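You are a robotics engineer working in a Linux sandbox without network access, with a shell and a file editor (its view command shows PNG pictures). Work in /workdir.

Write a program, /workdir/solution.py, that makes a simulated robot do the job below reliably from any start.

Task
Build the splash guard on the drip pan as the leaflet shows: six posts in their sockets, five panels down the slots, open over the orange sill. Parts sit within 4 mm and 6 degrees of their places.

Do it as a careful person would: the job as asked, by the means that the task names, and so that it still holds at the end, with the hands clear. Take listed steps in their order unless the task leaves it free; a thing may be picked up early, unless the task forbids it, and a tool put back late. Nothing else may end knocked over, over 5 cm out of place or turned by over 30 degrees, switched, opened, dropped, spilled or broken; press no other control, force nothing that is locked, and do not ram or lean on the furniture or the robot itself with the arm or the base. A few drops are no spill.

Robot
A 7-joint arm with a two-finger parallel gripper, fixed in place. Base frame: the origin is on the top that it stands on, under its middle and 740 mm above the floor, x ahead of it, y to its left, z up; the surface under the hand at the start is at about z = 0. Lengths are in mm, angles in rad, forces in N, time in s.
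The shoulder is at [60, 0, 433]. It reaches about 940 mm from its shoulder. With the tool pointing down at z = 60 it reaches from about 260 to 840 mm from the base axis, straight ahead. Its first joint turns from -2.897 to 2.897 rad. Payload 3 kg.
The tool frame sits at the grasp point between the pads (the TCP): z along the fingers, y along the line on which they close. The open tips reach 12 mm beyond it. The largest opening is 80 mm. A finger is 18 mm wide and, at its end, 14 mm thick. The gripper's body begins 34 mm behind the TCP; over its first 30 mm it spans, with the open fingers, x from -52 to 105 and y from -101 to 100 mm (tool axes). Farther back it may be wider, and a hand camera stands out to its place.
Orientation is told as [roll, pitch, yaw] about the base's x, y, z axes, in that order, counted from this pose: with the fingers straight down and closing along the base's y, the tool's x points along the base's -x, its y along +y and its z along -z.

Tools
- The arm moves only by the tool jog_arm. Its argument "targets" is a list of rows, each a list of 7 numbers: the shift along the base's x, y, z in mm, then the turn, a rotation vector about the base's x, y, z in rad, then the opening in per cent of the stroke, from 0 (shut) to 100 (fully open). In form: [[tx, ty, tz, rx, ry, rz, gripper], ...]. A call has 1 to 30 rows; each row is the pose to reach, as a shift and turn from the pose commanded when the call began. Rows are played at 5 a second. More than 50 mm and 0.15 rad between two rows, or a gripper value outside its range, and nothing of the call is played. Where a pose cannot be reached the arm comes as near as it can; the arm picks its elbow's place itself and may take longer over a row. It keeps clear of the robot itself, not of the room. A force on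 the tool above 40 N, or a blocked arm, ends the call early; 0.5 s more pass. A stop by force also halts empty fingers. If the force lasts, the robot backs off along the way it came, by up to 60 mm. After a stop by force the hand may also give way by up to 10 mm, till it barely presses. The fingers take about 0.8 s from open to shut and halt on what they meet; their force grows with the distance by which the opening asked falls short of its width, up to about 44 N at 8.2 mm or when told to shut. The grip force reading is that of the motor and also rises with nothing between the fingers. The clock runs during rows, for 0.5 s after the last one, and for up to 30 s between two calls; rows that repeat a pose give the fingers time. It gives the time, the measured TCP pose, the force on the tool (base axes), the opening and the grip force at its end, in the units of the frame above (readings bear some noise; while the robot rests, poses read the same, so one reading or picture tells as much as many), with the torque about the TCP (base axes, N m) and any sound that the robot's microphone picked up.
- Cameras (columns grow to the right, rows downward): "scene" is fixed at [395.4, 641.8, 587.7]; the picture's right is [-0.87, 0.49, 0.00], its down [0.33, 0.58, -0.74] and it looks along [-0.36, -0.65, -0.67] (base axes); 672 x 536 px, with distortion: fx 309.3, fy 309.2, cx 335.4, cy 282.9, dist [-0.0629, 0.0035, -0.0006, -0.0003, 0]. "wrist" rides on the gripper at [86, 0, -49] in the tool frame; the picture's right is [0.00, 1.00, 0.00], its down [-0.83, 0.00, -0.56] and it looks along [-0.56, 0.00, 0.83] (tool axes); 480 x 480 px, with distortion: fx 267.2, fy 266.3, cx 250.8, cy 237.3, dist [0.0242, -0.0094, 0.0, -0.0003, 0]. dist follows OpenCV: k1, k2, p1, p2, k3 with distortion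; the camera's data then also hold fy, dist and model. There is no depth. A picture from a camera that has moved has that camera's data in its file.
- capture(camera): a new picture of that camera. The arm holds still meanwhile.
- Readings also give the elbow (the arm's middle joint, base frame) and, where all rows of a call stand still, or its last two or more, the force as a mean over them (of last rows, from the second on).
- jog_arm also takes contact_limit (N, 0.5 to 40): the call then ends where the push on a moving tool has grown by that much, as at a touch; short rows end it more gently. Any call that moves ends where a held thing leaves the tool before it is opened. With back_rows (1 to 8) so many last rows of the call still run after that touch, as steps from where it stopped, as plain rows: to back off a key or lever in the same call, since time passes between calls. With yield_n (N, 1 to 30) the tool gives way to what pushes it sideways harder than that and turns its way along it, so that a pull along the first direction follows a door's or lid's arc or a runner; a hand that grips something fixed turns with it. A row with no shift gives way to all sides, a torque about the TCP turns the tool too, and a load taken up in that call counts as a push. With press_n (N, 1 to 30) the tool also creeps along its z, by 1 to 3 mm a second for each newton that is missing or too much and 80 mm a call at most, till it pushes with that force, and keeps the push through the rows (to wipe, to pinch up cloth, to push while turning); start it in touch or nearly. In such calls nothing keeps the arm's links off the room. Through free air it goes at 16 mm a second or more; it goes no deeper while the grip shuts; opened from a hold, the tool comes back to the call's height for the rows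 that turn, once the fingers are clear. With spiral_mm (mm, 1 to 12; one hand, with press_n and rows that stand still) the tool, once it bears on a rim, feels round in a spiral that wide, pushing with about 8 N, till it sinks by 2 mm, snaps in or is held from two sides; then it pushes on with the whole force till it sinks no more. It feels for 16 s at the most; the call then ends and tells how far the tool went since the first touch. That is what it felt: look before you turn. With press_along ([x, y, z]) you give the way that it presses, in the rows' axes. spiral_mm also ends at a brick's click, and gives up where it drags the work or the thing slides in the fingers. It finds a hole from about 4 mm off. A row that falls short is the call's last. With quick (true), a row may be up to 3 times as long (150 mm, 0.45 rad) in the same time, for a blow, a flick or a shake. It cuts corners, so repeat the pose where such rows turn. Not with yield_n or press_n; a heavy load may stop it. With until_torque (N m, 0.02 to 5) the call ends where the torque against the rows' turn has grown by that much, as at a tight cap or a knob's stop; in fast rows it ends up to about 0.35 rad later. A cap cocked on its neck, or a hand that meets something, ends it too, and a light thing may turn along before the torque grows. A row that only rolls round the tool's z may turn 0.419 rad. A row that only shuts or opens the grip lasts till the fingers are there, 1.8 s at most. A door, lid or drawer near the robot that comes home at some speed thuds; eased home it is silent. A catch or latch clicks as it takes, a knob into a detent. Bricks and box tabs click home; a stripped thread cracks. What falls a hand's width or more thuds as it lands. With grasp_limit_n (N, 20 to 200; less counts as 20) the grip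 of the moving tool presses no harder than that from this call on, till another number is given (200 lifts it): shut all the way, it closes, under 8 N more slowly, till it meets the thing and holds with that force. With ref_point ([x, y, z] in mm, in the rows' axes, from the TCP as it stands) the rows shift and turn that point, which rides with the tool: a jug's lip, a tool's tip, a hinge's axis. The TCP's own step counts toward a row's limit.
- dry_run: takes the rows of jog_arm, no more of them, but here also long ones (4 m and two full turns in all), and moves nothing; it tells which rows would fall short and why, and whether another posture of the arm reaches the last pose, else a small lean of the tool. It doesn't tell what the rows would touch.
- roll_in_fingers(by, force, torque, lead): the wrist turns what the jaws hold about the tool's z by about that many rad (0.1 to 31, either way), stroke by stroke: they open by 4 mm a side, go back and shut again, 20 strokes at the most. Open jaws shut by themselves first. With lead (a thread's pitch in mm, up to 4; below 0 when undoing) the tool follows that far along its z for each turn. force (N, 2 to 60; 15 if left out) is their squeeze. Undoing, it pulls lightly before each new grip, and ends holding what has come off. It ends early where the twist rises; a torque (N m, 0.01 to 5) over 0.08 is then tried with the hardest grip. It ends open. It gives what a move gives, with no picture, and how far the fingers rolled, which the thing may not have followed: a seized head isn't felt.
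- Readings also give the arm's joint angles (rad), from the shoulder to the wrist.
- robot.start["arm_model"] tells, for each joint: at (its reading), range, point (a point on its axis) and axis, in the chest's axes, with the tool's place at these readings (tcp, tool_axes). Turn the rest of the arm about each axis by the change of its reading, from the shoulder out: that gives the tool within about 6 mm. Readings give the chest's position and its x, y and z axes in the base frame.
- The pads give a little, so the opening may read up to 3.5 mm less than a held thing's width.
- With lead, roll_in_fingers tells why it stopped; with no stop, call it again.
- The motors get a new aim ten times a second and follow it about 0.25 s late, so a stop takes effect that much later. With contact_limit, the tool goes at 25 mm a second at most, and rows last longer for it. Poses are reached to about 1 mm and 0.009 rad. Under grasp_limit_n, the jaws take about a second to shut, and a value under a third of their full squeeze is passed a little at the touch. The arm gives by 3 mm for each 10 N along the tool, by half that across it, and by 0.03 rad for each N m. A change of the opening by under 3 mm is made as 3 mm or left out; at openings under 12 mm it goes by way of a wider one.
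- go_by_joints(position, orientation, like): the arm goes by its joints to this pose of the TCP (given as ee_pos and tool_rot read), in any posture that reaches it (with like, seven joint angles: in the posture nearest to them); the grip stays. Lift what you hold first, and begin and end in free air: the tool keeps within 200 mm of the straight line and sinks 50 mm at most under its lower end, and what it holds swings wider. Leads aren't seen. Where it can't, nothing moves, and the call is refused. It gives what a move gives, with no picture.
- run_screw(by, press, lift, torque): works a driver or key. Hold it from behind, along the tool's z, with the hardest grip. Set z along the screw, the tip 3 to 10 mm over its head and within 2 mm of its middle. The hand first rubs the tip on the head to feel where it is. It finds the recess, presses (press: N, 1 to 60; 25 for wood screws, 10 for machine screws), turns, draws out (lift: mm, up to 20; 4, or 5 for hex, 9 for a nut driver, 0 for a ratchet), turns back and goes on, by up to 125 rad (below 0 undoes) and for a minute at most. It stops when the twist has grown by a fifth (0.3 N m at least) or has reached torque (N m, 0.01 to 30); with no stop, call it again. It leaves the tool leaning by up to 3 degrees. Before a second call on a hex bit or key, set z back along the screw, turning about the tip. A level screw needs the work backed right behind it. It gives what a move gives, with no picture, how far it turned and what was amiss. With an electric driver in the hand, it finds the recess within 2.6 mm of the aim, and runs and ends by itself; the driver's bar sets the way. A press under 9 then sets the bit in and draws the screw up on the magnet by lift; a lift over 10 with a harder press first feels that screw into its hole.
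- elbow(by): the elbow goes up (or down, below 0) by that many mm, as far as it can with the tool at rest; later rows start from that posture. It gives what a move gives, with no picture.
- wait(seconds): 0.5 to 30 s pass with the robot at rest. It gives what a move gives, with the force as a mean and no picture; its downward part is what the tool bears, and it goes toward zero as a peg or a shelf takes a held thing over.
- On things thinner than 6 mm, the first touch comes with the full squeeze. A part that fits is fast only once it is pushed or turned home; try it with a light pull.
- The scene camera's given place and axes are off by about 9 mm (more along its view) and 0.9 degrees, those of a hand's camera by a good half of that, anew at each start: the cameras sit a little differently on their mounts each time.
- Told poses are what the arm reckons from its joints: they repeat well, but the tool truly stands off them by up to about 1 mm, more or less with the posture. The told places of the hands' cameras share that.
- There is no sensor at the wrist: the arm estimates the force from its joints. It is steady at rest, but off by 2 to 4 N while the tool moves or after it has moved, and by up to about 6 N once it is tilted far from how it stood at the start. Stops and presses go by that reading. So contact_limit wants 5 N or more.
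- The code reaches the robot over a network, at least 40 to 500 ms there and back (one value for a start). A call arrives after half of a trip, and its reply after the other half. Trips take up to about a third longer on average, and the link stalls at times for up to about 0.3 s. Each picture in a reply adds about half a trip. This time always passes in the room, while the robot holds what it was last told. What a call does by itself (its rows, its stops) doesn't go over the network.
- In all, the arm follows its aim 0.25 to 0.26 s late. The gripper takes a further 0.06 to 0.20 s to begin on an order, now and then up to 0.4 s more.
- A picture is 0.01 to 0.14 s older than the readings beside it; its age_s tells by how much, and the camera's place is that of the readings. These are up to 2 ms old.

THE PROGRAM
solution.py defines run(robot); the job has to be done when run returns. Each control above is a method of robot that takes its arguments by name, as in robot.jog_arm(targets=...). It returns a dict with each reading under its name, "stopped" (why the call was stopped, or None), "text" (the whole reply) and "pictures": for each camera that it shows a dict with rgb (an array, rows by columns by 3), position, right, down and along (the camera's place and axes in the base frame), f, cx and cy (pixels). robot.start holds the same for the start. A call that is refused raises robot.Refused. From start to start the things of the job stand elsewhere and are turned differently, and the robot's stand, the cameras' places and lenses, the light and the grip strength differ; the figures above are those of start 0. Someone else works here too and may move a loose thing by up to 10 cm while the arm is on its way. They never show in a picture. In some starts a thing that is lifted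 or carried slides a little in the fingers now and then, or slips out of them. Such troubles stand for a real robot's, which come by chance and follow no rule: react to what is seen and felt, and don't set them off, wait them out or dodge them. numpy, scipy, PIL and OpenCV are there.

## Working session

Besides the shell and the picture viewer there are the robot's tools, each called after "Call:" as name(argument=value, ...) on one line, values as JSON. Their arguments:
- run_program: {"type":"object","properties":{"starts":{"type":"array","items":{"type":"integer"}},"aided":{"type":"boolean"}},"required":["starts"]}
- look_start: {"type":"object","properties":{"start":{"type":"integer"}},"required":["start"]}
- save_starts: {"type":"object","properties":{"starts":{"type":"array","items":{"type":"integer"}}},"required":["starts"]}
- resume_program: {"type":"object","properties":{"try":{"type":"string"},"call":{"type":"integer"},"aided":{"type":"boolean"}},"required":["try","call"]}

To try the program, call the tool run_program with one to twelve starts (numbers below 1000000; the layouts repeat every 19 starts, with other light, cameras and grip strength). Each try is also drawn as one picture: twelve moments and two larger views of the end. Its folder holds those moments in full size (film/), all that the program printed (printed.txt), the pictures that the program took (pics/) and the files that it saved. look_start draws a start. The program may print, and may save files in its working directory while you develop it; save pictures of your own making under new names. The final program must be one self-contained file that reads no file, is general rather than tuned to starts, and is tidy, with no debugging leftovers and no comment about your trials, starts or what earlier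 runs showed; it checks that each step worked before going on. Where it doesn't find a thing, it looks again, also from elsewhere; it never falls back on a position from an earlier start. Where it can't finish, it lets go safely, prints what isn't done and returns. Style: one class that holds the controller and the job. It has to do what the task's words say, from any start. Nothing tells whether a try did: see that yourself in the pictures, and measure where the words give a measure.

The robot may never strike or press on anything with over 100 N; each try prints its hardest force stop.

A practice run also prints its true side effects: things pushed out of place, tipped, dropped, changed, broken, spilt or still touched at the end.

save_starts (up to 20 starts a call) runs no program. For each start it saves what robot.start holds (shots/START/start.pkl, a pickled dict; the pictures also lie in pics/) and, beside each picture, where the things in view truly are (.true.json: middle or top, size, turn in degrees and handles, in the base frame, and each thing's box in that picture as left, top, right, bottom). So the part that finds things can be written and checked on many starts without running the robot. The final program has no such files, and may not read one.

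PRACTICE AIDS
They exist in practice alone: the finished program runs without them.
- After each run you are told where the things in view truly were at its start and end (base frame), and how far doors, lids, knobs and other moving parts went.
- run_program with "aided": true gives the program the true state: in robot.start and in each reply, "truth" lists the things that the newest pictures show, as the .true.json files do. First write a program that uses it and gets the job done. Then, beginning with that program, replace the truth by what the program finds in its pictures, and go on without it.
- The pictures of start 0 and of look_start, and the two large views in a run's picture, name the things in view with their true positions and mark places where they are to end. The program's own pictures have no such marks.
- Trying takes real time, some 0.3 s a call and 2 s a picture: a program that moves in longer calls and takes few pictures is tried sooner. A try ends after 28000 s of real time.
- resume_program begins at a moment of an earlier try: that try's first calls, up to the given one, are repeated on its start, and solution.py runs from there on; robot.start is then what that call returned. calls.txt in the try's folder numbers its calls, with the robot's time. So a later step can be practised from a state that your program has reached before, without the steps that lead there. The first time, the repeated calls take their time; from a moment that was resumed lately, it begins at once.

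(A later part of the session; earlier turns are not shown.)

```bash
cd /workdir && cat src/25_kinds.py src/30_motion.py
```

```text
def locate_disc(view, frame, half):
    """The frame of the empty socket that shows within half of the given one, or None."""
    grid = plan_grid(frame, half + 16, half + 16, 1.0)
    for spot in peaks(disc_scores(view, grid, 1.0)[16:-16, 16:-16], 1, 0.35, 1):
        disc, borne = fit_edges(view, view.gray, disc_samples([0]) - outline(SOCKET_PLACES[0], 0, 0),
                                pose(grid[16:-16, 16:-16][spot], frame[:3, :3]), (2, 2, 0.01, 1e-4, 1e-4, 1e-4), (2.5, 1.5), 3)
        if borne.mean() > 0.7:
            return disc
    return None


def locate_post(view, frame, half):
    """The frame of the post whose top shows within half of the given one, or None."""
    for top, _ in spot_post_tops(view, frame[:3, 3], half, 1):
        top, share = fit_post_top(view, top)
        if share > 0.5:
            return min((top @ third for third in THIRDS), key=lambda turned: gap(turned, frame)[1])
    return None


def locate_panel(view, frame, half):
    """The frame of the panel whose top edge shows within half of the given one's line, or None."""
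    for top, mark in spot_panel_tops(view, frame, 1, half, 1):
        top, share = fit_panel_top(view, top)
        if share > 0.5 and mark > 0.5:
            return shifted(top, top[:3, 0] * ((frame[:3, 3] - top[:3, 3]) @ top[:3, 0]))
    return None


# ---------------------------------------------------------------- the two kinds of part

def post_kind():
    styles = [(yaw, tilt) for tilt in np.radians([0, 12, -12, 22, -22, 32, 42]) for yaw in (np.pi / 3, 0.0)]
    ring = POST_RADIUS * heading(np.arange(8) * np.pi / 4)
    return Record(name="post", turns=THIRDS, thickness=2 * POST_RADIUS, opening=44.0, entry=POST_FOOT,
                  seats=[socket @ pose(UP * POST_BODY) for socket in SOCKETS],
                  grasps=[third @ hand_pose(-12 * UP, yaw, tilt) for yaw, tilt in styles for third in THIRDS],
                  grasp_costs=np.repeat([6 * abs(tilt) + 2 * (tilt < 0) + 0.5 * (yaw == 0) for yaw, tilt in styles], 3),
                  points=np.vstack([ring - depth * UP for depth in (0, 20, 40, 60)]),
                  lowest=np.array([-(POST_BODY + POST_FOOT) * UP]),
                  drops=(0.0,), hover=62.0, step_back=30.0, step_aside=0.0,
                  locate=locate_post, silhouette=post_silhouette, contrast=0.5, stock=[], placed=set())


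def panel_kind():
    styles = [(0, 0), (12, 0), (-18, 0), (34, 0), (-34, 0), (18, 15), (34, 15), (18, 30), (34, 30), (34, 42), (52, 32), (52, 44), (59, 45), (54, 55)]
    middles = (SOCKET_PLACES[:-1] + SOCKET_PLACES[1:]) / 2
    return Record(name="panel", turns=HALVES, thickness=PANEL_THICK, opening=26.0, entry=POST_BODY,
                  seats=[upright(middle + UP * PANEL_HEIGHT, (k + 2) * np.pi / 3) for k, middle in enumerate(middles)],
                  grasps=[half @ hand_pose((offset, 0, -6 if offset > 55 else -9), 0.0, math.radians(tilt)) for offset, tilt in styles for half in HALVES],
                  grasp_costs=np.repeat([abs(offset) / 12 + tilt / 10 for offset, tilt in styles], 2),
                  points=np.array([(x, 0, -z) for x in np.linspace(-0.5, 0.5, 11) * PANEL_LENGTH for z in (0, 20, 40)]),
                  lowest=np.array([(end * PANEL_LENGTH / 2, 0, -PANEL_HEIGHT) for end in (-1, 1)]),
                  drops=(0.0, 10.0, 20.0, 30.0), hover=107.0, step_back=0.0, step_aside=40.0,
                  locate=locate_panel, silhouette=panel_silhouette, contrast=0.15, stock=[], placed=set())


# ---------------------------------------------------------------- the controller and the job

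class Setback(Exception):
    """A step did not work; the job may look again and retry it."""


class OutOfReach(Setback):
    """The arm has no way to where a step needs it."""


class GuardBuilder:
    """Drives the arm and builds the guard."""

    CLEAR_Z = 128.0     # nothing on the board stands higher

    def __init__(self, robot):
        self.robot = robot
        self.chain = arm_chain(robot.start)
        self.note(robot.start)
        self.aim = self.tool
        self.opening = min(self.width, STROKE)
        self.mount = inverse(self.tool) @ camera_frame(robot.start["pictures"]["wrist"])
        self.mount_error = np.zeros(6)
        self.board = None
        self.board_doubt = 30.0
        self.pan = None
        self.calibrated = False
        self.posts, self.panels = post_kind(), panel_kind()
        self.held = None
        self.random = np.random.default_rng(0)

    # ------------------------------------------------------------ moving

    def note(self, reply):
        self.tool = pose(reply["ee_pos"], Rotation.from_euler("xyz", reply["tool_rot"]).as_matrix() @ DOWNWARD)
        self.joints = np.array(reply["joint angles"], float)
        self.force = np.array(reply["wrist_force"], float)
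        self.width = reply["gripper_width"]
        self.stopped = reply["stopped"]

    def rows_to(self, targets, step):
        """Poses that lead from the present aim through the targets in straight lines."""
        poses, start = [], self.aim
        for target in targets:
            shift, spin = target[:3, 3] - start[:3, 3], turn_vector(target[:3, :3] @ start[:3, :3].T)
            count = max(1, math.ceil(max(np.linalg.norm(shift) / step, np.linalg.norm(spin) / 0.12)))
            poses += [pose(start[:3, 3] + share * shift, turn(share * spin) @ start[:3, :3])
                      for share in np.arange(1, count + 1) / count]
            start = target
        return poses

    def as_rows(self, poses):
        return [np.r_[frame[:3, 3] - self.aim[:3, 3], turn_vector(frame[:3, :3] @ self.aim[:3, :3].T),
                      100 * self.opening / STROKE].tolist() for frame in poses]

    def jog(self, *targets, step=35.0, **options):
        """Straight moves; tells whether they ran to their end."""
        poses = self.rows_to(targets, step)
        for first in range(0, len(poses), 30):
            batch = poses[first:first + 30]
            self.note(self.robot.jog_arm(targets=self.as_rows(batch), **options))
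            distance, angle = gap(self.tool, batch[-1])
            if self.stopped or distance > 4 or angle > 0.04:
                self.aim = self.tool
                return False
            self.aim = batch[-1]
        return True

    def glide(self, *targets, **options):
        """Straight moves through free air."""
        if not self.jog(*targets, targets[-1], targets[-1], **options):
            raise Setback(self.stopped or "the hand falls short of its aim")

    def can_jog(self, *targets):
        return not self.robot.dry_run(targets=self.as_rows(targets)).get("would fall short")

    def set_opening(self, opening):
        self.opening = opening
        self.note(self.robot.jog_arm(targets=self.as_rows([self.aim] * 2)))

    def arm_clearance(self, places, axes):
        """Distance of the arm from the workplace; till the board is found, the wall may stand in any direction."""
        centres, radii = arm_spheres(places, axes)
        if self.board is None:
            reach = np.linalg.norm((centres - self.chain.points[0])[..., :2], axis=-1)
            local = np.stack([0 * reach, reach - 270, centres[..., 2]], -1)
            return (np.minimum(box_distance(local, WORKPLACE[:2]), centres[..., 2] - self.CLEAR_Z) - radii).min(1)
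        local = apply(inverse(self.board), centres) + (0, self.board_doubt, 0)
        guard = apply(inverse(self.board), self.pan[:3, 3]) + GUARD_BOX
        return (box_distance(local, np.vstack([WORKPLACE, [guard]])) - radii).min(1)

    def own_clearance(self, tools, places, axes):
        """How far the hand and the wrist keep from the distance that the robot demands from its own body."""
        hand = tools @ np.array([(0, 60, -70, 1), (0, -60, -70, 1), (0, 0, -70, 1), (*CAMERA_AT, 1), (0, 0, 0, 1)]).T
        offsets = hand[:, :3] - self.chain.points[0, :, None]
        column = np.linalg.norm(offsets[:, :2], axis=1) - (141, 141, 141, 120, 120) - 6 * (hand[:, 2] < 160)
        shoulder = np.linalg.norm(offsets, axis=1) - (210, 210, 210, 190, 260)
        wrist = np.linalg.norm(places[:, 4] + 60 * axes[:, 5] - places[:, 0] - 65 * axes[:, 1], axis=1) - 168
        low = np.abs(tools[:, :3] @ np.array([(0, 85, -45, 1), (0, -85, -45, 1), (95, 0, -40, 1)]).T)
        stand = (low - np.array([[150], [192], [118]])).max(1)
        return np.minimum.reduce([column.min(1), shoulder.min(1), wrist, 4 * stand.min(1)])

    def rate_paths(self, paths):
        """For straight paths that end in free air: the costs of a spread of postures for each, and their joints there."""
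        paths = np.array(paths)
        seeds = np.array([np.vstack([seed_joints(self.chain, path[0]), self.joints]) for path in paths])
        joints, cost = seeds.reshape(-1, 7), 0.0
        for k in range(paths.shape[1]):
            previous = joints
            joints, miss = solve_joints(self.chain, np.repeat(paths[:, k], seeds.shape[1], 0), joints, 5 if k else 22)
            tools, places, axes = forward(self.chain, joints)
            room, own_room = self.arm_clearance(places, axes), self.own_clearance(tools, places, axes)
            margin = np.minimum(joints - self.chain.low, self.chain.high - joints).min(1)
            here = (np.maximum(60 - room, 0) / 20) ** 2 + (np.maximum(0.3 - margin, 0) / 0.12) ** 2
            here += (np.maximum(1.0 - joints[:, 3], 0) / 0.2) ** 2
            here += (np.maximum(620 - places[:, 3, 2], 0) / 150) ** 2 + np.abs(joints[:, 4]) / 2
            here += (np.maximum(22 - own_room, 0) / 10) ** 2
            if k:
                here += (np.abs(joints - previous).max(1) / 0.35) ** 2
            bad = (miss > 1.5) | (room < 15) | (margin < 0.03) | (own_room < 0)
            cost = np.maximum(cost, np.where(bad, np.inf, here))
        cost = cost + 0.35 * np.abs(joints - self.joints).max(1) + 0.1 * np.abs(joints - self.joints).sum(1)
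        return cost.reshape(seeds.shape[:2]), joints.reshape(seeds.shape)

    def swing_faults(self, starts, ends):
        """For moves by the joints: by how many mm each comes too near to something (0 if it is clear)."""
        shares = np.linspace(0, 1, 15)[:, None, None]
        tools, places, axes = forward(self.chain, (starts + shares * (ends - starts)).reshape(-1, 7))
        hull = np.vstack([[(x, y, z) for x in (-32, 32) for y in (-102, 102) for z in (-34, -110)],
                          [(105, 0, -34), (0, 54, 12), (0, -54, 12)]]
                         + ([apply(self.held.frame, self.held.kind.lowest)] if self.held else []))
        points = np.einsum("nij,kj->nki", tools[:, :3, :3], hull) + tools[:, None, :3, 3]
        rooms = [self.arm_clearance(places, axes) - 15, self.own_clearance(tools, places, axes),
                 points[..., 2].min(1) - self.CLEAR_Z]
        if self.board is not None:
            local = apply(inverse(self.board), points)
            beside = np.maximum(np.abs(local[..., 0]) - LEAFLET[-1, 0], local[..., 2] - LEAFLET[-1, 2])
            ahead = 0.88 * (np.interp(local[..., 2], LEAFLET[[0, -1], 2], LEAFLET[[0, -1], 1]) - local[..., 1])
            rooms.append(np.maximum(beside, ahead).min(1) - 15)
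        rooms = np.stack(rooms).reshape(len(rooms), len(shares), -1)
        places = tools[:, :3, 3].reshape(len(shares), -1, 3)
        sag = np.minimum(places[0, :, 2], places[-1, :, 2]) - places[..., 2].min(0) - 35
        stray = np.linalg.norm(places - places[0] - shares * (places[-1] - places[0]), axis=2).max(0) - 160
        allowed = np.minimum(np.minimum(rooms[:, 0], rooms[:, -1]), 0)
        faults = np.maximum.reduce([(allowed - rooms.min(1)).max(0) - 2, sag, stray, np.zeros_like(sag)])
        return faults, rooms[:, -1].min(0)

    def halfway_postures(self, start, end, count):
        """Postures scattered between two others, most with the hand on a raised arc round the column."""
        shares, wildness = self.random.uniform(0.25, 0.75, (count, 1)), np.linspace(0.05, 1, count)[:, None]
        seeds = start + shares * (end - start) + wildness * self.random.normal(0, (0.6, 0.4, 0.6, 0.4, 0.6, 0.4, 0.3), (count, 7))
        first, last = forward(self.chain, np.array([start, end]))[0]
        column = self.chain.points[0] * (1, 1, 0)
        polar = [(math.atan2(y, x), math.hypot(x, y), z) for x, y, z in (first[:3, 3] - column, last[:3, 3] - column)]
        scatter = wildness * self.random.uniform((-0.3, -130, -20), (0.3, 130, 160), (count, 3))
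        bearing, radius, height = ((1 - shares) * polar[0] + shares * polar[1] + scatter).T
        targets = forward(self.chain, seeds)[0]
        pointing = (1 - shares) * first[:3, 2] + shares * last[:3, 2]
        targets[:, :3, :3] = turn(turn_between(targets[:, :3, 2], pointing)) @ targets[:, :3, :3]
        targets[:, :3, 3] = column + radius[:, None] * heading(bearing) + height[:, None] * UP
        postures = solve_joints(self.chain, targets, seeds, 6)[0]
        postures[::4] = seeds[::4]
        return np.clip(postures, self.chain.low + (0.15, 0.4, 0.15, 0.5, 0.15, 0.1, 0.1),
                       self.chain.high - (0.15, 0.4, 0.15, 0.1, 0.15, 1.3, 0.1))

    def route(self, start, end, depth=3):
        """Postures that lead clear of everything from one posture to another, or None."""
        if self.swing_faults(start[None], end[None])[0][0] == 0:
            return [end]
        if depth == 0:
            return None
        vias = self.halfway_postures(start, end, 300)
        lean = 1 + forward(self.chain, vias)[0][:, 2, 2]
        first, room = self.swing_faults(np.broadcast_to(start, vias.shape), vias)
        second, _ = self.swing_faults(vias, np.broadcast_to(end, vias.shape))
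        length = np.linalg.norm(vias - start, axis=1) + np.linalg.norm(vias - end, axis=1) + 3 * lean
        cost = np.where(room > 8, length + (first + second) / 10 + 3 * (first + second > 0), np.inf)
        for k in np.argsort(cost)[:2]:
            outward = np.isfinite(cost[k]) and self.route(start, vias[k], depth - 1)
            onward = outward and self.route(vias[k], end, depth - 1)
            if onward:
                return outward + onward
        return None

    def tool_at(self, joints):
        return forward(self.chain, joints[None])[0][0]

    def swing(self, target, joints, splits=3):
        """One move by the joints, made in halves if it is long or refused; tells whether it got to that posture."""
        if np.abs(joints - self.joints)[:6].max() < 1.3:
            angles = Rotation.from_matrix(target[:3, :3] @ DOWNWARD).as_euler("xyz")
            try:
                self.note(self.robot.go_by_joints(position=target[:3, 3].tolist(), orientation=angles.tolist(),
                                                  like=joints.tolist()))
            except self.robot.Refused:
                splits -= 1
            else:
                self.aim = self.tool if self.stopped else target
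                if self.stopped:
                    raise Setback(self.stopped)
                return np.abs(joints - self.joints).max() < 0.35
        halfway = (self.joints + joints) / 2
        return splits > 0 and self.swing(self.tool_at(halfway), halfway, splits) and self.swing(target, joints, splits)

    def travel(self, target, joints):
        """Goes through free air to the target, in the posture given; tells whether it got there."""
        for _ in range(3):
            postures = self.route(self.joints, joints)
            if postures and all(self.swing(self.tool_at(via), via) for via in postures[:-1]):
                return self.swing(target, joints)
        return False

    def travel_to_best(self, paths, extra=0.0):
        """Goes to the free end of the cheapest path and tells which one that is."""
        costs, joints = self.rate_paths(paths)
        costs = costs + np.reshape(extra, (-1, 1))
        for _ in range(10):
            k, seed = np.unravel_index(costs.argmin(), costs.shape)
            if not np.isfinite(costs[k, seed]):
                break
            if self.travel(paths[k][-1], joints[k, seed]) and (len(paths[k]) == 1 or self.can_jog(*paths[k][-2::-1])):
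                return k
            costs[k] += np.where(np.abs(joints[k] - joints[k, seed]).max(1) < 0.6, np.inf, 2.0)
        raise OutOfReach("no posture of the arm gets there")

    def seat(self, kind, number):
        return self.pan @ kind.seats[number]

    def obstacles(self, without=None):
        """Points on everything that the hand has to keep clear of."""
        return np.vstack([apply(self.board, LEAFLET)]
                         + [apply(frame, kind.points) for kind in (self.posts, self.panels)
                            for frame in kind.stock + [self.seat(kind, number) for number in kind.placed] if frame is not without])

    def crowding(self, tools, without=None):
        """A cost for how near the hand's body comes to things in each of these poses."""
        points = self.obstacles(without)
        room = np.array([box_distance(apply(inverse(tool), points), HAND_BOXES).min() for tool in tools])
        return np.where(room < 3, np.inf, (np.maximum(18 - room, 0) / 8) ** 2)

    def lift_path(self, tool):
        """Poses from a grip in the stock up into free air, leading away from the robot's column where that is near."""
        offset = (tool[:3, 3] - self.chain.points[0]) * (1, 1, 0)
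        away = offset * max(300 / np.linalg.norm(offset) - 1, 0)
        free = shifted(tool, UP * 30)
        return [tool, free] + [shifted(free, share * (away + UP * 98)) for share in (0.4, 0.7, 1.0)]

    def seat_path(self, kind, seat, held):
        """Poses from the seat up: to just over its mouth, to where the camera sees it, into free air; and a cost.

        Where the hand has no room at the seat itself, the path begins as much higher as the part may drop.
        """
        tool = seat @ inverse(held)
        costs = self.crowding([shifted(tool, UP * drop) for drop in kind.drops]) + np.sqrt(kind.drops)
        outward = seat[:3, 1] * np.sign(seat[:3, 1] @ (seat[:3, 3] - self.chain.points[0]))
        aside = kind.step_aside * outward - kind.step_back * tool[:3, 2] * (1, 1, 0)
        return [shifted(tool, UP * kind.drops[costs.argmin()]), shifted(tool, UP * (kind.entry + 7)),
                shifted(tool, aside + UP * kind.hover), shifted(tool, aside + UP * 118)], costs.min()

    # ------------------------------------------------------------ looking

    def look(self):
        view = make_view(self.robot.capture(camera="wrist")["pictures"]["wrist"], self.mount, self.mount_error)
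        self.tool = view.tool
        return view

    def look_at_scene(self):
        return make_view(self.robot.capture(camera="scene")["pictures"]["scene"])

    def look_from(self, eye, yaws, tilt=0.0):
        """A picture with the hand camera at eye(yaw), for whichever of the yaws suits the arm best."""
        tools = [hand_pose((0, 0, 0), yaw, tilt) for yaw in yaws]
        tools = [shifted(tool, eye(yaw) - tool[:3, :3] @ CAMERA_AT) for tool, yaw in zip(tools, yaws)]
        self.travel_to_best([[tool] for tool in tools], 0.0 if self.board is None else self.crowding(tools))
        return self.look()

    def views_of(self, point, height, lead, yaws=np.arange(12) * np.pi / 6):
        """Up to three pictures of the point from that much higher and that much short of it, from different sides."""
        for _ in range(3):
            try:
                view = self.look_from(lambda yaw: point + height * UP - lead * heading(yaw), yaws)
            except OutOfReach:
                return
            yield view
            yaws = yaws[heading(yaws) @ view.tool[:3, 0] > -0.6]
            if not len(yaws):
                return

    def find_board(self):
        """The board's rough frame from the posts in its holder, and where to expect the pan on it."""
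        views = [make_view(self.robot.start["pictures"][camera]) for camera in ("scene", "wrist")]
        bearings = [-1.1, 0.4, -0.4]
        while True:
            holder, share = search_holder(views, (450, -50), 550)
            if share > 0.55:
                break
            if not bearings:
                raise Setback("the kit is not to be seen")
            views = [self.look_from(lambda yaw: self.chain.points[0] * (1, 1, 0) + 230 * heading(yaw) + 320 * UP,
                                    [bearings.pop()]), self.look_at_scene()]
        if holder[:3, 3] @ holder[:3, 1] < 0:
            holder = holder @ upright((0, 0, 0), np.pi)
        self.board = holder @ pose(-HOLDER_AT)
        self.pan = self.board @ pose(PAN_AT)

    def calibrate(self):
        """Finds how the hand camera sits on its mount, by rolling the wrist over the pan."""
        middle = self.pan[:3, 3] * (1, 1, 0)
        bearing = math.atan2(*(middle - self.chain.points[0])[1::-1])
        if self.width < STROKE - 1:
            self.set_opening(STROKE)
        self.travel_to_best([[hand_pose(middle + 250 * UP, bearing + turned)] for turned in (-0.8, -0.4, 0.0)])
        views = [self.look()]
        for roll in np.linspace(self.joints[6], max(self.joints[6] - 3.6, self.chain.low[6] + 0.1), 4)[1:]:
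            joints = np.r_[self.joints[:6], roll]
            self.travel(self.tool_at(joints), joints)
            views.append(self.look())
        pans = [pan for pan in (search_pan(view, middle, 320, 8) for view in views) if pan is not None]
        fitted = fit_mount(views, pans[-1] if pans else self.pan)
        if fitted is None:
            raise Setback("the views of the pan do not agree")
        self.mount_error, pan = fitted
        self.pan = upright(np.r_[pan[:2, 3], RIM_Z], yaw_of(pan))
        self.calibrated = True
```

```bash
cd /workdir && cat src/40_job.py; cat dev/footer.py dev/build.sh dev/xbase.py dev/ed.py
```

```text
    def sight_corners(self, view, half):
        """Where the view shows the pan's corners, each by its empty socket or by the top of its post."""
        corners = {}
        for number, socket in enumerate(SOCKETS):
            if number in self.posts.placed:
                frame = locate_post(view, self.seat(self.posts, number), half)
            else:
                frame = locate_disc(view, self.pan @ socket, half)
            if frame is not None:
                corners[number] = np.r_[frame[:2, 3], RIM_Z]
        return corners

    def track_pan(self, view, seat):
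        """Brings the pan's frame up to date, trusting most the corners next to the seat."""
        corners = self.sight_corners(view, 8)
        places = apply(self.pan, SOCKET_PLACES)
        distances = np.linalg.norm((places - seat[:3, 3])[:, :2], axis=1)
        if not any(distances[number] < SOCKET_CIRCLE * 0.6 for number in corners):
            raise Setback("the pan is not where it was")
        weights = [math.exp(-distance / 50) if number in corners else 1e-4 for number, distance in enumerate(distances)]
        self.pan = align(SOCKET_PLACES, np.array([corners.get(number, place) for number, place in enumerate(places)]), weights)

    def find_pan(self):
        """Finds the pan anew, wherever it has been moved, and returns a picture of all of it."""
        for _ in range(3):
            for view in self.views_of(self.pan[:3, 3], 340, 130):
                pan = search_pan(view, self.pan[:3, 3], 300, 6, with_posts=True)
                if pan is not None:
                    moved_by, self.pan = gap(pan, self.pan)[0], pan
                    if moved_by < 80:
                        return view
                    break
            else:
                pan = search_pan(self.look_at_scene(), self.pan[:3, 3], 400, 10)
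                self.pan = self.pan if pan is None else pan
        raise Setback("the pan is not to be seen")

    def survey_holder(self):
        """The posts that stand in the holder, nearest first."""
        centre = apply(self.board, HOLDER_AT + UP * HOLDER_TOP_Z)
        for view in self.views_of(centre, 220, 90):
            tops = [fit_post_top(view, top) for top, _ in spot_post_tops(view, centre, 150, 10)]
            sockets = apply(self.pan, SOCKET_PLACES)
            tops = [top for top, share in tops
                    if share > 0.5 and np.linalg.norm((sockets - top[:3, 3])[:, :2], axis=1).min() > 25]
            if len(tops) == len(HOLDER_GRID):
                seen, holes = np.array([top[:3, 3] * (1, 1, 0) for top in tops]), np.c_[HOLDER_GRID, np.zeros(6)] + HOLDER_AT
                expected = apply(self.board, holes)
                expected += seen.mean(0) - expected.mean(0)
                self.board = align(holes[np.linalg.norm(expected - seen[:, None], axis=2).argmin(1)], seen)
                self.board_doubt = 0.0
            if tops:
                return sorted(tops, key=self.reach_to)
        return []

    def survey_rack(self):
        """The panels that stand in the rack, farthest first."""
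        rack = self.board @ pose(RACK_AT + UP * RACK_TOP_Z)
        for view in self.views_of(rack[:3, 3], 230, 110, yaw_of(rack) + np.array([-1, 1]) * np.pi / 2):
            tops = [fit_panel_top(view, top) for top, mark in spot_panel_tops(view, rack, 40, 140, 7) if mark > 0.5]
            tops = [top for top, share in tops if share > 0.8]
            if tops:
                return sorted(tops, key=self.reach_to, reverse=True)
        return []

    def reach_to(self, frame):
        return np.linalg.norm((frame[:3, 3] - self.chain.points[0])[:2])

    # ------------------------------------------------------------ handling a part

    def fetch(self, kind, seat):
        """Takes a part from the stock, with a grip that also suits the seat."""
        if not kind.stock:
            kind.stock = self.survey_holder() if kind is self.posts else self.survey_rack()
        if not kind.stock:
            raise Setback(f"no {kind.name} is left in the stock")
        part = kind.stock[0]
        paths, costs = zip(*(self.seat_path(kind, seat, inverse(grasp)) for grasp in kind.grasps))
        seating = (self.rate_paths(paths)[0].min(1) + costs).reshape(-1, len(kind.turns)).min(1).repeat(len(kind.turns))
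        paths = [self.lift_path(part @ grasp) for grasp in kind.grasps]
        choice = self.travel_to_best(paths, seating + kind.grasp_costs + self.crowding([path[0] for path in paths], part))
        self.opening = kind.opening
        self.glide(paths[choice][2 if kind is self.posts else -1])
        part = kind.locate(self.look(), part, 8)
        if part is None:
            raise Setback(f"the {kind.name} is not where it was")
        path = self.lift_path(part @ kind.grasps[choice])
        self.glide(path[1])
        self.glide(path[0], step=5, contact_limit=12)
        self.set_opening(0)
        del kind.stock[0]
        self.held = Record(kind=kind, frame=inverse(self.tool) @ part, home=part)
        self.check_grip()
        self.glide(path[1], path[-1])
        self.sight_held(self.look())

    def check_grip(self):
        if abs(self.width - self.held.kind.thickness) > 2:
            raise Setback(f"the {self.held.kind.name} is not in the fingers")

    def sight_held(self, view):
        """Finds how the part sits in the fingers now, and tells by what angle it has turned there."""
        self.check_grip()
        before = self.held.frame
        frame, mark = fit_held(view, self.held.kind, before)
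        if mark > 0.3:
            self.held.frame = frame
        return gap(before, self.held.frame)[1]

    def lower(self, height, limit=8):
        """Lowers the tool to that height, or till something stops it; tells how far above the height it ends."""
        for _ in range(3):
            before = self.tool[2, 3]
            self.jog(shifted(self.aim, UP * (height - self.aim[2, 3])), step=4, contact_limit=limit)
            if self.tool[2, 3] < height + 5 or self.tool[2, 3] > before - 1.5:
                break
        return self.tool[2, 3] - height

    def insert(self, kind, number, turned, dither):
        """Sights the seat and lowers the held part into it. Tells how proud it stands, or None if it stays out."""
        for _ in range(3):
            self.glide(self.seat_path(kind, self.seat(kind, number) @ turned, self.held.frame)[0][2])
            view = self.look()
            swivel = self.sight_held(view)
            self.track_pan(view, self.seat(kind, number))
            if swivel < 0.04:
                break
        seat = shifted(self.seat(kind, number) @ turned, dither)
        (bottom, mouth, _, _), _ = self.seat_path(kind, seat, self.held.frame)
        self.glide(shifted(mouth, UP * 8), mouth)
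        short = self.lower(bottom[2, 3] - OVERSHOOT) - OVERSHOOT
        self.check_grip()
        if short < 9:
            return self.tool[2, 3] - (seat @ inverse(self.held.frame))[2, 3]
        self.glide(shifted(mouth, UP * 8), step=15)
        return None

    def install(self, kind, number):
        """Puts the held part into its seat and makes sure that it sits there."""
        plans = [self.seat_path(kind, self.seat(kind, number) @ turned, self.held.frame) for turned in kind.turns]
        turned = kind.turns[self.travel_to_best(*zip(*plans))]
        for reach in (0.0, 0.0, 1.5, 2.0):
            proud = self.insert(kind, number, turned, reach * heading(self.random.uniform(0, 2 * np.pi)))
            if proud is not None:
                break
        else:
            raise Setback(f"the {kind.name} does not enter its seat")
        (_, mouth, hover, _), _ = self.seat_path(kind, self.seat(kind, number) @ turned, self.held.frame)
        self.set_opening(kind.opening - 4)
        self.held = None
        kind.placed.add(number)
        self.glide(shifted(self.aim, UP * max(32, mouth[2, 3] - self.aim[2, 3])))
        if proud > SEATED:
            self.press_home(kind, number)
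        self.glide(hover)
        if not self.is_seated(kind, number, self.look()):
            raise Setback(f"the {kind.name} is not seen in its seat")

    def is_seated(self, kind, number, view):
        """Whether the part shows in its seat in this view or, failing that, from close by."""
        seat = self.seat(kind, number)
        if kind.locate(view, seat, 5) is not None:
            return True
        across = yaw_of(seat) + np.array([2, -2, 1, -1, 3, -3]) * np.pi / 4
        return any(kind.locate(close, seat, 6) is not None for close in self.views_of(seat[:3, 3], 190, 70, across))

    def press_home(self, kind, number):
        """Pushes the part under the hand down with the shut fingers; tells how proud it still stands."""
        start = self.aim
        tips = apply(start, [(x, 0, FINGER_TIP) for x in (-9, 9)])[:, 2].min()
        height = start[2, 3] - (tips - self.seat(kind, number)[2, 3])
        self.set_opening(0)
        proud = self.lower(height - OVERSHOOT, 12) - OVERSHOOT
        self.glide(start)
        return proud

    def put_back(self):
        """Returns the held part to where it was taken from."""
        paths = [self.lift_path(self.held.home @ turned @ inverse(self.held.frame)) for turned in self.held.kind.turns]
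        path = paths[self.travel_to_best(paths, self.crowding([path[0] for path in paths]))]
        self.glide(path[1])
        if self.lower(path[0][2, 3] - OVERSHOOT) > 10:
            raise Setback(f"the {self.held.kind.name} does not go back")
        self.set_opening(self.held.kind.opening - 4)
        self.held = None
        self.glide(path[1], path[-1])

    # ------------------------------------------------------------ the job

    def inspect(self):
        """Looks which seats are filled."""
        view = self.find_pan()
        for kind in (self.posts, self.panels):
            kind.placed = {number for number in kind.placed if self.is_seated(kind, number, view)}

    def regain_footing(self):
        """After a setback: gets the hand into free air and looks again at what may have changed."""
        if self.held and abs(self.width - self.held.kind.thickness) > 2:
            self.held = None
        if not self.held and self.width > 2:
            self.opening = max(self.width, 30)
        self.jog(shifted(self.aim, UP * max(0, 215 - self.aim[2, 3])))
        self.posts.stock, self.panels.stock = [], []
        if self.calibrated:
            self.inspect()

    def missing(self):
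        return [(kind, number) for kind in (self.posts, self.panels) for number in range(len(kind.seats))
                if number not in kind.placed]

    def work(self):
        if not self.calibrated:
            self.find_board()
            self.find_pan()
            self.calibrate()
        while self.missing():
            kind = self.missing()[0][0]
            number = max((number for other, number in self.missing() if other is kind),
                         key=lambda number: (inverse(self.board) @ self.seat(kind, number))[1, 3])
            if self.held and self.held.kind is not kind:
                self.put_back()
            if not self.held:
                self.fetch(kind, self.seat(kind, number))
            try:
                self.install(kind, number)
            except OutOfReach:
                self.put_back()
                raise
        self.inspect()
        if self.missing():
            raise Setback("a part is not in its seat")

    def build(self):
        for attempt in range(6):
            try:
                if attempt:
                    self.regain_footing()
                return self.work()
            except Setback as setback:
                print("Setback:", setback)


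def run(robot):
    GuardBuilder(robot).build()


import pickle as _pk, time as _tm, traceback as _tb
class _Spy:
    def __init__(s, robot):
        s._r = robot; s.start = robot.start; s.Refused = robot.Refused; s._log = [('start', {}, dict(robot.start))]; s._n = 0; s._notes = []
    def __getattr__(s, name):
        def f(**kw):
            try: r = getattr(s._r, name)(**kw)
            except s.Refused as e:
                print(f'  #REFUSED {name} {np.round(kw.get("like",[]),2)} {e}'); raise
            s._n += 1; s._log.append((name, kw, dict(r)))
            if 'ee_pos' in r:
                x = ''
                if name == 'go_by_joints': x = f" dq={np.abs(np.array(kw['like'])-r['joint angles']).max():.2f}"
                odd = [l for l in r['text'].split('\n') if any(w in l for w in ('leant', 'sound', 'heard', 'short', 'slid', 'left'))]
                print(f"  #{s._n} {name[:3]} t={r['time']} p={r['ee_pos']} F={r['wrist_force']} w={r['gripper_width']} q={np.round(r['joint angles'],2).tolist()}{x} {(r['stopped'] or '')[:60]}")
                if odd: print('ODD', s._n, odd)
            else:
                print(f"  #{s._n} {name} {r['text'] if name!='capture' else kw}")
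                if r.get('would fall short'): print('DRY', s._n, r['text'][:150])
            return r
        return f
def _trace(spy):
    G = GuardBuilder
    def wrap(owner, name, say):
        get, put = (globals().get, globals().__setitem__) if owner is None else (lambda n: getattr(owner, n, None), lambda n, v: setattr(owner, n, v))
        old = get(name)
        if old is None: return
        def new(*a, **k):
            before = {x: getattr(a[0], x) for x in ('pan', 'board')} if owner else None
            r = old(*a, **k)
            try:
                t = say(r, before, *a, **k)
                if t: print(f'{name}@{spy._n}', t)
            except Exception: print(_tb.format_exc())
            return r
        put(name, new)
    r1 = lambda x: np.round(np.asarray(x, float), 1).tolist()
    def rel(a, b):
        d = inverse(a) @ b; return f'{r1(d[:3,3])} {r1(np.degrees(turn_vector(d[:3,:3])))}'
    def held(r, _, view, kind, h):
        spy._notes.append(('held', spy._n, h, r[0])); low = np.array([0, 0, -90.])
        return f'top {r1(r[0][:3,3]-h[:3,3])} low {r1(apply(r[0],low)-apply(h,low))} share {r[1]:.2f} tilt {np.degrees(np.arctan2(h[0,2],-h[2,2])):.0f} x {h[0,3]:.0f}'
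    def loc(r, _, view, frame, half):
        if __import__('sys')._getframe(2).f_code.co_name in ('fetch', 'install'): return 'NONE' if r is None else rel(frame, r)
    wrap(None, 'fit_held', held)
    wrap(None, 'locate_post', loc); wrap(None, 'locate_panel', loc)
    wrap(G, 'calibrate', lambda r, b, s: print('mount', s.mount_error.round(4).tolist(), s.pan[:3,3].round(2), np.degrees(yaw_of(s.pan))))
    wrap(G, 'sight_corners', lambda r, b, s, *a: ' '.join(f'{k}:{r1((p-apply(s.pan,SOCKET_PLACES[k]))[:2])}' for k, p in r.items()) or 'none')
    wrap(G, 'find_pan', lambda r, b, s, *a: rel(b['pan'], s.pan))
    for n in ('survey_holder', 'survey_rack'): wrap(G, n, lambda r, b, s, *a: str([r1((inverse(s.board) @ f)[:2,3]) for f in r]))
    wrap(G, 'press_home', lambda r, b, s, *a: f'{r:.1f}'); wrap(G, 'insert', lambda r, b, s, *a: 'OUT' if r is None else f'proud {r:.1f}'); wrap(G, 'put_back', lambda *a: 'done'); wrap(G, 'inspect', lambda r, b, s: f'{s.posts.placed} {s.panels.placed}')
    def done(r, b, s, kind, number):
        spy._notes.append(('installed', spy._n, kind.name, number, s.pan)); return f'== {kind.name} {number} r={s.reach_to(s.seat(kind, number)):.0f}'
    wrap(G, 'install', done)
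_run = run
def run(robot):
    np.set_printoptions(suppress=True, precision=3, linewidth=200)
    spy = _Spy(robot); _trace(spy); t = _tm.process_time()
    try: _run(spy)
    except Exception: print(_tb.format_exc())
    finally: _pk.dump(spy._log, open('log.pkl', 'wb')); _pk.dump(spy._notes, open('notes.pkl', 'wb'))
    print('cpu', round(_tm.process_time() - t)); print(' ' * 3000)
cd /workdir; cat src/[123]* ${1:-src/4*} dev/footer.py > solution.py; python3 -c "import ast;ast.parse(open('solution.py').read())"

np.set_printoptions(suppress=True, precision=2, linewidth=200)
def restore(robot,board,pan,mount,posts,panels):
    st=robot.start
    if 'ee_pos' not in st:
        st=dict(robot.wait(seconds=0.5)); st['pictures']=robot.start['pictures']; st['arm_model']=robot.start.get('arm_model'); robot.start=st
    b=GuardBuilder(robot)
    b.board=upright((*board[:2],0),np.radians(board[2])); b.board_doubt=0; b.pan=upright((*pan[:2],32),np.radians(pan[2]+300))
    b.posts.placed=set(posts); b.panels.placed=set(panels); b.mount_error=np.array(mount,float); b.calibrated=True
    return b
def say(b,tag,name='panel',pic=False):
    r=b.robot.capture(camera='wrist'); T=[x for x in r.get('truth',[]) if name in x['name']]
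    x=min(T,key=lambda x:np.linalg.norm(np.array(x['centre'])-b.tool[:3,3])) if T else {}
    print(tag,b.tool[:3,3].round(1),'w',b.width,'F',b.force,(b.stopped or '')[:40],'|',x.get('centre'),x.get('yaw'),x.get('tilt'),x.get('foot_top_z'))
def about(frame,point,vector):
    R=turn(vector); return pose(point+R@(frame[:3,3]-point),R@frame[:3,:3])
def edit(p,*pairs):
    s=open(p).read()
    for a,b in pairs:
        if isinstance(a,tuple):
            i=s.index(a[0]); j=s.index(a[1],i) if a[1] else len(s); s=s[:i]+b+s[j:]
        else:
            assert a in s,(p,a); s=s.replace(a,b)
    open(p,'w').write(s)
```

```bash
cd /workdir; cat dev/off.py dev/ld.py dev/t_fallen.py dev/br.sh dev/h4.py dev/sim.py; cat /tmp/x.py; ls runs
```

```text
"""offline planner harness"""
import pickle,sys,glob,json,os
os.environ['OMP_NUM_THREADS']='1'; os.environ['OPENBLAS_NUM_THREADS']='1'
exec(''.join(open(f).read() for f in sorted(glob.glob('/workdir/src/[1234]*.py'))))
np.set_printoptions(suppress=True,precision=2,linewidth=200)
def truth(s):
    T={}
    cur=None
    for l in open('/workdir/truth.txt'):
        if l.startswith('=='): cur=int(l.split()[1]); continue
        if cur!=s: continue
        name=l[:l.index('[')].strip(); p=eval(l[l.index('['):l.index(']')+1]); yaw=float(l.split(']')[-1].split()[0])
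        T.setdefault(name,[]).append((np.array(p),np.radians(yaw)))
    return T
def builder(s):
    st=pickle.load(open(f'/workdir/shots/{s}/start.pkl','rb'))
    b=GuardBuilder(Record(start=st)); T=truth(s)
    p,y=T.get('rd kit board',[(np.array([433,-315,0.]),np.pi) if s==4 else (np.array([529,83,0.]),np.radians(-135))])[0]; b.board=upright(p*(1,1,0),y)
    b.board_doubt=0.
    p,yp=T['nal drip pan'][0]; b.pan=upright(np.r_[p[:2],34],yp+np.radians(300))
    posts=[b.board@upright((x,yy,111),np.radians(25*(3*j+i))) for j,yy in enumerate((-50,40)) for i,x in enumerate((-370,-305,-240))]
    panels=[b.board@pose((300,yy,88)) for yy in range(-100,93,48)]
    return b,posts,panels
import pickle,sys,glob
sys.path.insert(0,'/workdir/dev')
from mont import mont
exec(''.join(open(f).read() for f in sorted(glob.glob('/workdir/src/[12]*.py'))))
np.set_printoptions(suppress=True,precision=2,linewidth=200)
def tool_of(r): return pose(r["ee_pos"], Rotation.from_euler("xyz", r["tool_rot"]).as_matrix() @ DOWNWARD)
def rundir(run,start=None): return glob.glob(f'/workdir/runs/{int(run):03d}_start{"*" if start is None else start}')[0]
def load(run,start=None): return pickle.load(open(rundir(run,start)+'/log.pkl','rb'))
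def mount_of(run,start=None):
    l=[l for l in open(rundir(run,start)+'/printed.txt') if l.startswith('mount')][0]
    return np.array(eval(l[l.index('['):l.index(']')+1]))
def shots(L):
    out={}; last=L[0][2]
    for n,(name,kw,r) in enumerate(L):
        if 'ee_pos' in r: last=r
        if name=='capture': out[n]=(r['pictures'][kw['camera']],tool_of(last),last['gripper_width'],r.get('truth'))
    return out
def bgr(pic,g=1.3): return np.clip(pic['rgb'][:,:,::-1].astype(float)*g,0,255).astype(np.uint8).copy()

def mnt(L): return inverse(tool_of(L[0][2]))@camera_frame(L[0][2]['pictures']['wrist'])
def calib(run,start):
    """mount error and pan by the present fit_mount, on the run's first four wrist views after the start"""
    L=load(run,start); S=shots(L); l=[l for l in open(rundir(run,start)+'/printed.txt') if l.startswith('mount')][0]
    w=l[l.index(']')+1:].replace('[','').replace(']','').split(); pan=upright([float(x) for x in w[:3]],np.radians(float(w[3])))
    n0=[n for n in S if n+6 in S and n+2 in S and n+4 in S and abs(L[n-1][2]['joint angles'][0]-L[n+5][2]['joint angles'][0])<0.3][0]
    return fit_mount([make_view(S[n][0],mnt(L)) for n in range(n0,n0+7,2)],pan)
exec(open('/workdir/dev/ld.py').read())
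import time
K={'post':Record(is_round=True,rim=POST_RIM,channel='is_blue',rim_contrast=0.6),'panel':Record(is_round=False,rim=PANEL_RIM,channel='white',rim_contrast=0.3)}
for run,st,want,ns,c in ((20,29,'panel',(243,249),(84,-280)),(20,31,'post',(110,136),(755,380)),(20,31,'post',(136,138,140),(755,380)),(19,21,'panel',(248,253),(156,-260)),(12,6,'post',(95,99),(554,160)),(20,28,'post',(13,33),(700,300)),(20,28,'panel',(136,142),(300,-100))):
    L=load(run,st); S=shots(L); m=(mnt(L),mount_of(run,st)); ns=[min(S,key=lambda k:abs(k-n)) for n in ns]
    V=[make_view(S[n][0],*m) for n in ns]; t=time.process_time()
    f=search_fallen(V,K[want],np.array(c,float),240,lambda p:p[:,2]>-3); t=time.process_time()-t
    T=[(x['centre'],x['tilt'],x['yaw']) for n in ns for x in (S[n][3] or []) if want in x['name'] and x['tilt']>20][:1]
    print(st,ns,f'{t:.1f}s',T,None if f is None else (f[:3,3].round(1),np.degrees(Rotation.from_matrix(f[:3,:3]).as_euler('xyz')).round(1),[rim_marks(v,K[want],cv2.GaussianBlur(getattr(v,K[want].channel),(0,0),1.0),np.r_[f[:3,3],Rotation.from_matrix(f[:3,:3]).as_euler('xyz')][None],3.0).round(2)[0] for v in V]))
# brief of a run: only the unusual lines
for d in "$@"; do echo "=== $d"; grep -v -e '^  #' -e '^\s*$' runs/$d/printed.txt | python3 -c "
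import sys,re
for l in sys.stdin:
    l=l.rstrip()
    if l.startswith('fit_held'):
        v=[float(x) for x in re.findall(r'-?\d+\.\d+',l)]
        if max(map(abs,v[:6]))<2.5 and v[6]>0.7: continue
    if l.startswith('sight_corners') and 'none' not in l and max(abs(float(x)) for x in re.findall(r'-?\d+\.\d+',l))<4: continue
    if l.startswith('locate_') and 'NONE' not in l and max(abs(float(x)) for x in re.findall(r'-?\d+\.\d+',l))<2.5: continue
    if l.startswith('insert') and 'proud' in l and abs(float(l.split()[-1]))<2.5: continue
    if l.startswith('install'): print(l.split('@')[1].split()[0]+l.split()[2][1],end=' '); continue
    if l.startswith(('mount','cpu','find_pan','inspect')): continue
    if l.startswith('survey'): print(l.split()[0],l.count('[')-1,end='; '); continue
    print(l[:130])
"; done
exec(open('/workdir/dev/off.py').read())
from multiprocessing import Pool
def f(s):
    b,posts,panels=builder(s); out=f'{s:2d}:'
    b.posts.stock=sorted(posts,key=b.reach_to); b.panels.stock=sorted(panels,key=b.reach_to,reverse=True)
    for kind in (b.posts,b.panels):
      for number in sorted(range(len(kind.seats)), key=lambda number: -(inverse(b.board) @ b.seat(kind, number))[1, 3]):
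        part=kind.stock[0]; seat=b.seat(kind,number); n=len(kind.turns)
        sp, costs = zip(*(b.seat_path(kind, seat, inverse(grasp)) for grasp in kind.grasps))
        c1=b.rate_paths(sp)[0].min(1)+costs; seating=c1.reshape(-1,n).min(1).repeat(n)
        paths=[b.lift_path(part@g) for g in kind.grasps]
        c2,q=b.rate_paths(paths); c2=c2.min(1)+b.crowding([p[0] for p in paths],part)
        tot=seating+c2+kind.grasp_costs; i=tot.argmin(); g=kind.grasps[i//n*n]
        j=i//n*n+c1[i//n*n:i//n*n+n].argmin(); drop=sp[j][0][2,3]-(seat@kind.grasps[j])[2,3]
        out+=f' {g[0,3]:.0f}/{np.degrees(np.arcsin(g[2,0])):.0f}'+(f'v{drop:.0f}' if drop>1 else '')+f'({c2[i]:.0f},{seating[i]:.0f},n{np.isfinite(tot).sum()})'
        del kind.stock[0]; kind.placed.add(number)
      out+='\n   '
    return out.rstrip()+'\n'
with Pool(2) as p: print(''.join(p.map(f,range(19))))
"""kinematic fake robot with perfect perception: python3 dev/sim.py [shift_mm] [starts]"""
exec(open('/workdir/dev/off.py').read())
import time,io,contextlib
from multiprocessing import Pool
class Fake:
    class Refused(Exception): pass
    def __init__(s,b): s.b=b; s.q=b.joints.copy(); s.T=b.tool.copy(); s.w=80; s.legs=0; s.t=0; s.room=999; s.own=999; s.carry=0
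    def rep(s,stopped=None):
        T,P,A=forward(s.b.chain,s.q[None]); s.room=min(s.room,s.b.arm_clearance(P,A)[0]); s.own=min(s.own,s.b.own_clearance(T,P,A)[0])
        return {'ee_pos':T[0,:3,3],'tool_rot':Rotation.from_matrix(T[0,:3,:3]@DOWNWARD).as_euler('xyz'),'joint angles':s.q.copy(),'wrist_force':[0,0,0],'gripper_width':s.w,'stopped':stopped}
    def go_by_joints(s,position,orientation,like):
        s.T=pose(position,Rotation.from_euler('xyz',orientation).as_matrix()@DOWNWARD); q=solve_joints(s.b.chain,s.T[None],np.array([like]),4)[0][0]
        dt=1.2+np.abs(q-s.q).max()/0.6; s.t+=dt; s.carry+=dt*bool(s.b.held); s.legs+=1; s.q=q; return s.rep()
    def jog_arm(s,targets,**o):
        T0=s.b.aim
        for r in targets:
            s.T=pose(T0[:3,3]+r[:3],turn(r[3:6])@T0[:3,:3]); s.q=solve_joints(s.b.chain,s.T[None],s.q[None],4)[0][0]; s.rep(); s.t+=.2
        s.t+=1; s.w=r[6]*.8 if r[6] else (24 if len(s.b.posts.placed)<6 else 3)
        return s.rep()
    def dry_run(s,targets): return {}
def f(a):
    s,shift=a; rng=np.random.default_rng(s+int(shift)); b,posts,panels=builder(s); b.robot=R=Fake(b); b.calibrated=True; b.pan[2,3]=RIM_Z
    if shift: b.pan=b.board@upright(np.r_[rng.uniform(-shift,shift),rng.uniform(-.4*shift,.2*shift),0],0)@inverse(b.board)@b.pan@upright((0,0,0),rng.uniform(-.3,.3))
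    G=GuardBuilder; b.look=lambda: Record(tool=b.tool); b.sight_held=lambda v:0; b.track_pan=lambda *a:None
    for k in (b.posts,b.panels): k.locate=lambda v,f,h:f
    def sv(items,centre,h,lead,yaws,rev):
        def g():
            next(b.views_of(centre,h,lead,*yaws)); return sorted(items,key=b.reach_to,reverse=rev)[len((b.panels if rev else b.posts).placed):]
        return g
    b.survey_holder=sv(posts,apply(b.board,HOLDER_AT+UP*111),220,90,(),False)
    b.survey_rack=sv(panels,apply(b.board,RACK_AT+UP*88),230,110,(yaw_of(b.board)+np.array([-1,1])*np.pi/2,),True)
    b.find_pan=lambda: next(b.views_of(b.pan[:3,3],340,130)); b.press_home=lambda *a:0
    t=time.process_time(); o=io.StringIO()
    with contextlib.redirect_stdout(o): b.build()
    return f'{s:2d}: left {len(b.missing())} legs {R.legs} t {R.t:.0f} carry {R.carry:.0f} room {R.room:.0f} own {R.own:.0f} cpu {time.process_time()-t:.0f} '+o.getvalue().replace('\n','|')[:150]
if __name__=='__main__':
    shift=float(sys.argv[1]) if len(sys.argv)>1 else 0
    with Pool(2) as p: print('\n'.join(p.map(f,[(int(s),shift) for s in (sys.argv[2:] or range(19))],1)))
def pinch(b,c,yaw,al,G,sink):
    g=hand_pose(c,yaw,al); y=g[:3,1]; ax=np.cross(y,UP)
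    g=shifted(g,UP*(c[2]-1.5-apply(g,[(-9,0,12),(9,0,12)])[:,2].min())); edge=c-40*y-1.5*UP
    rolled=about(g,edge,ax*G)
    b.opening=80; b.glide(shifted(rolled,-6*y+UP*15))
    b.jog(shifted(rolled,-6*y-UP*5),step=2,contact_limit=6); say(b,'touch'); dz=b.tool[2,3]-rolled[2,3]; print('dz',dz); g=shifted(g,UP*dz); edge=edge+UP*dz; rolled=about(g,edge,ax*G)
    b.jog(shifted(rolled,-6*y),shifted(rolled,5*y),*[shifted(about(g,edge,ax*G*(1-s)),(5+4*s)*y-UP*s*1.7) for s in np.linspace(0,1,8)[1:]],step=3); say(b,'level')
    b.jog(shifted(g,16*y-UP*(1.7+sink)),step=1); say(b,'sunk')
    b.set_opening(0); say(b,'shut')
    b.jog(shifted(b.aim,UP*40)); say(b,'lifted')
def drop(b,z):
    b.lower(z); b.set_opening(80); y=b.aim[:3,1]; ax=np.cross(y,UP)
    b.jog(about(b.aim,b.aim[:3,3]-40*y+10*b.aim[:3,2],ax*0.25),step=5); b.jog(shifted(b.aim,-6*y),shifted(b.aim,-6*y+UP*40),step=10); say(b,'up')
def where(b):
    T=[x for x in b.robot.capture(camera='wrist')['truth'] if 'panel' in x['name'] and x['tilt']>60][0]; f=T['foot_top_z']
    return np.r_[T['centre'][:2],(f[0]+f[1])/2],np.radians(T['yaw'])
def run(robot):
    b=restore(robot,(383,-315,180),(356,-239,-95),MOUNT,range(6),(0,1,3,4))
    for al,sink in ((0,1.5),(0,3),(-15,2)):
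        c,yaw=where(b); yaw=(yaw+np.pi/2)%np.pi-np.pi/2; print(c,yaw,al)
        if c[2]>5: return
        pinch(b,c,yaw,np.radians(al),np.radians(7),sink)
        if b.width>60:
            b.glide(shifted(b.aim,(0,-40,0))); drop(b,3)
002_start11
003_start14
004_start14
005_start11
006_start7
007_start11
008_start14
008_start7
009_start11
009_start14
009_start2
010_start14
011_start14
012_start14
012_start2
012_start6
013_start19
013_start20
013_start21
013_start24
013_start25
013_start33
017_start33
018_start33
019_start21
019_start22
019_start23
019_start24
019_start25
019_start26
019_start27
019_start52
020_start28
020_start29
020_start31
020_start32
020_start40
020_start71
021_start71
022_start29
023_start29
024_start29
025_start29
026_start29
```

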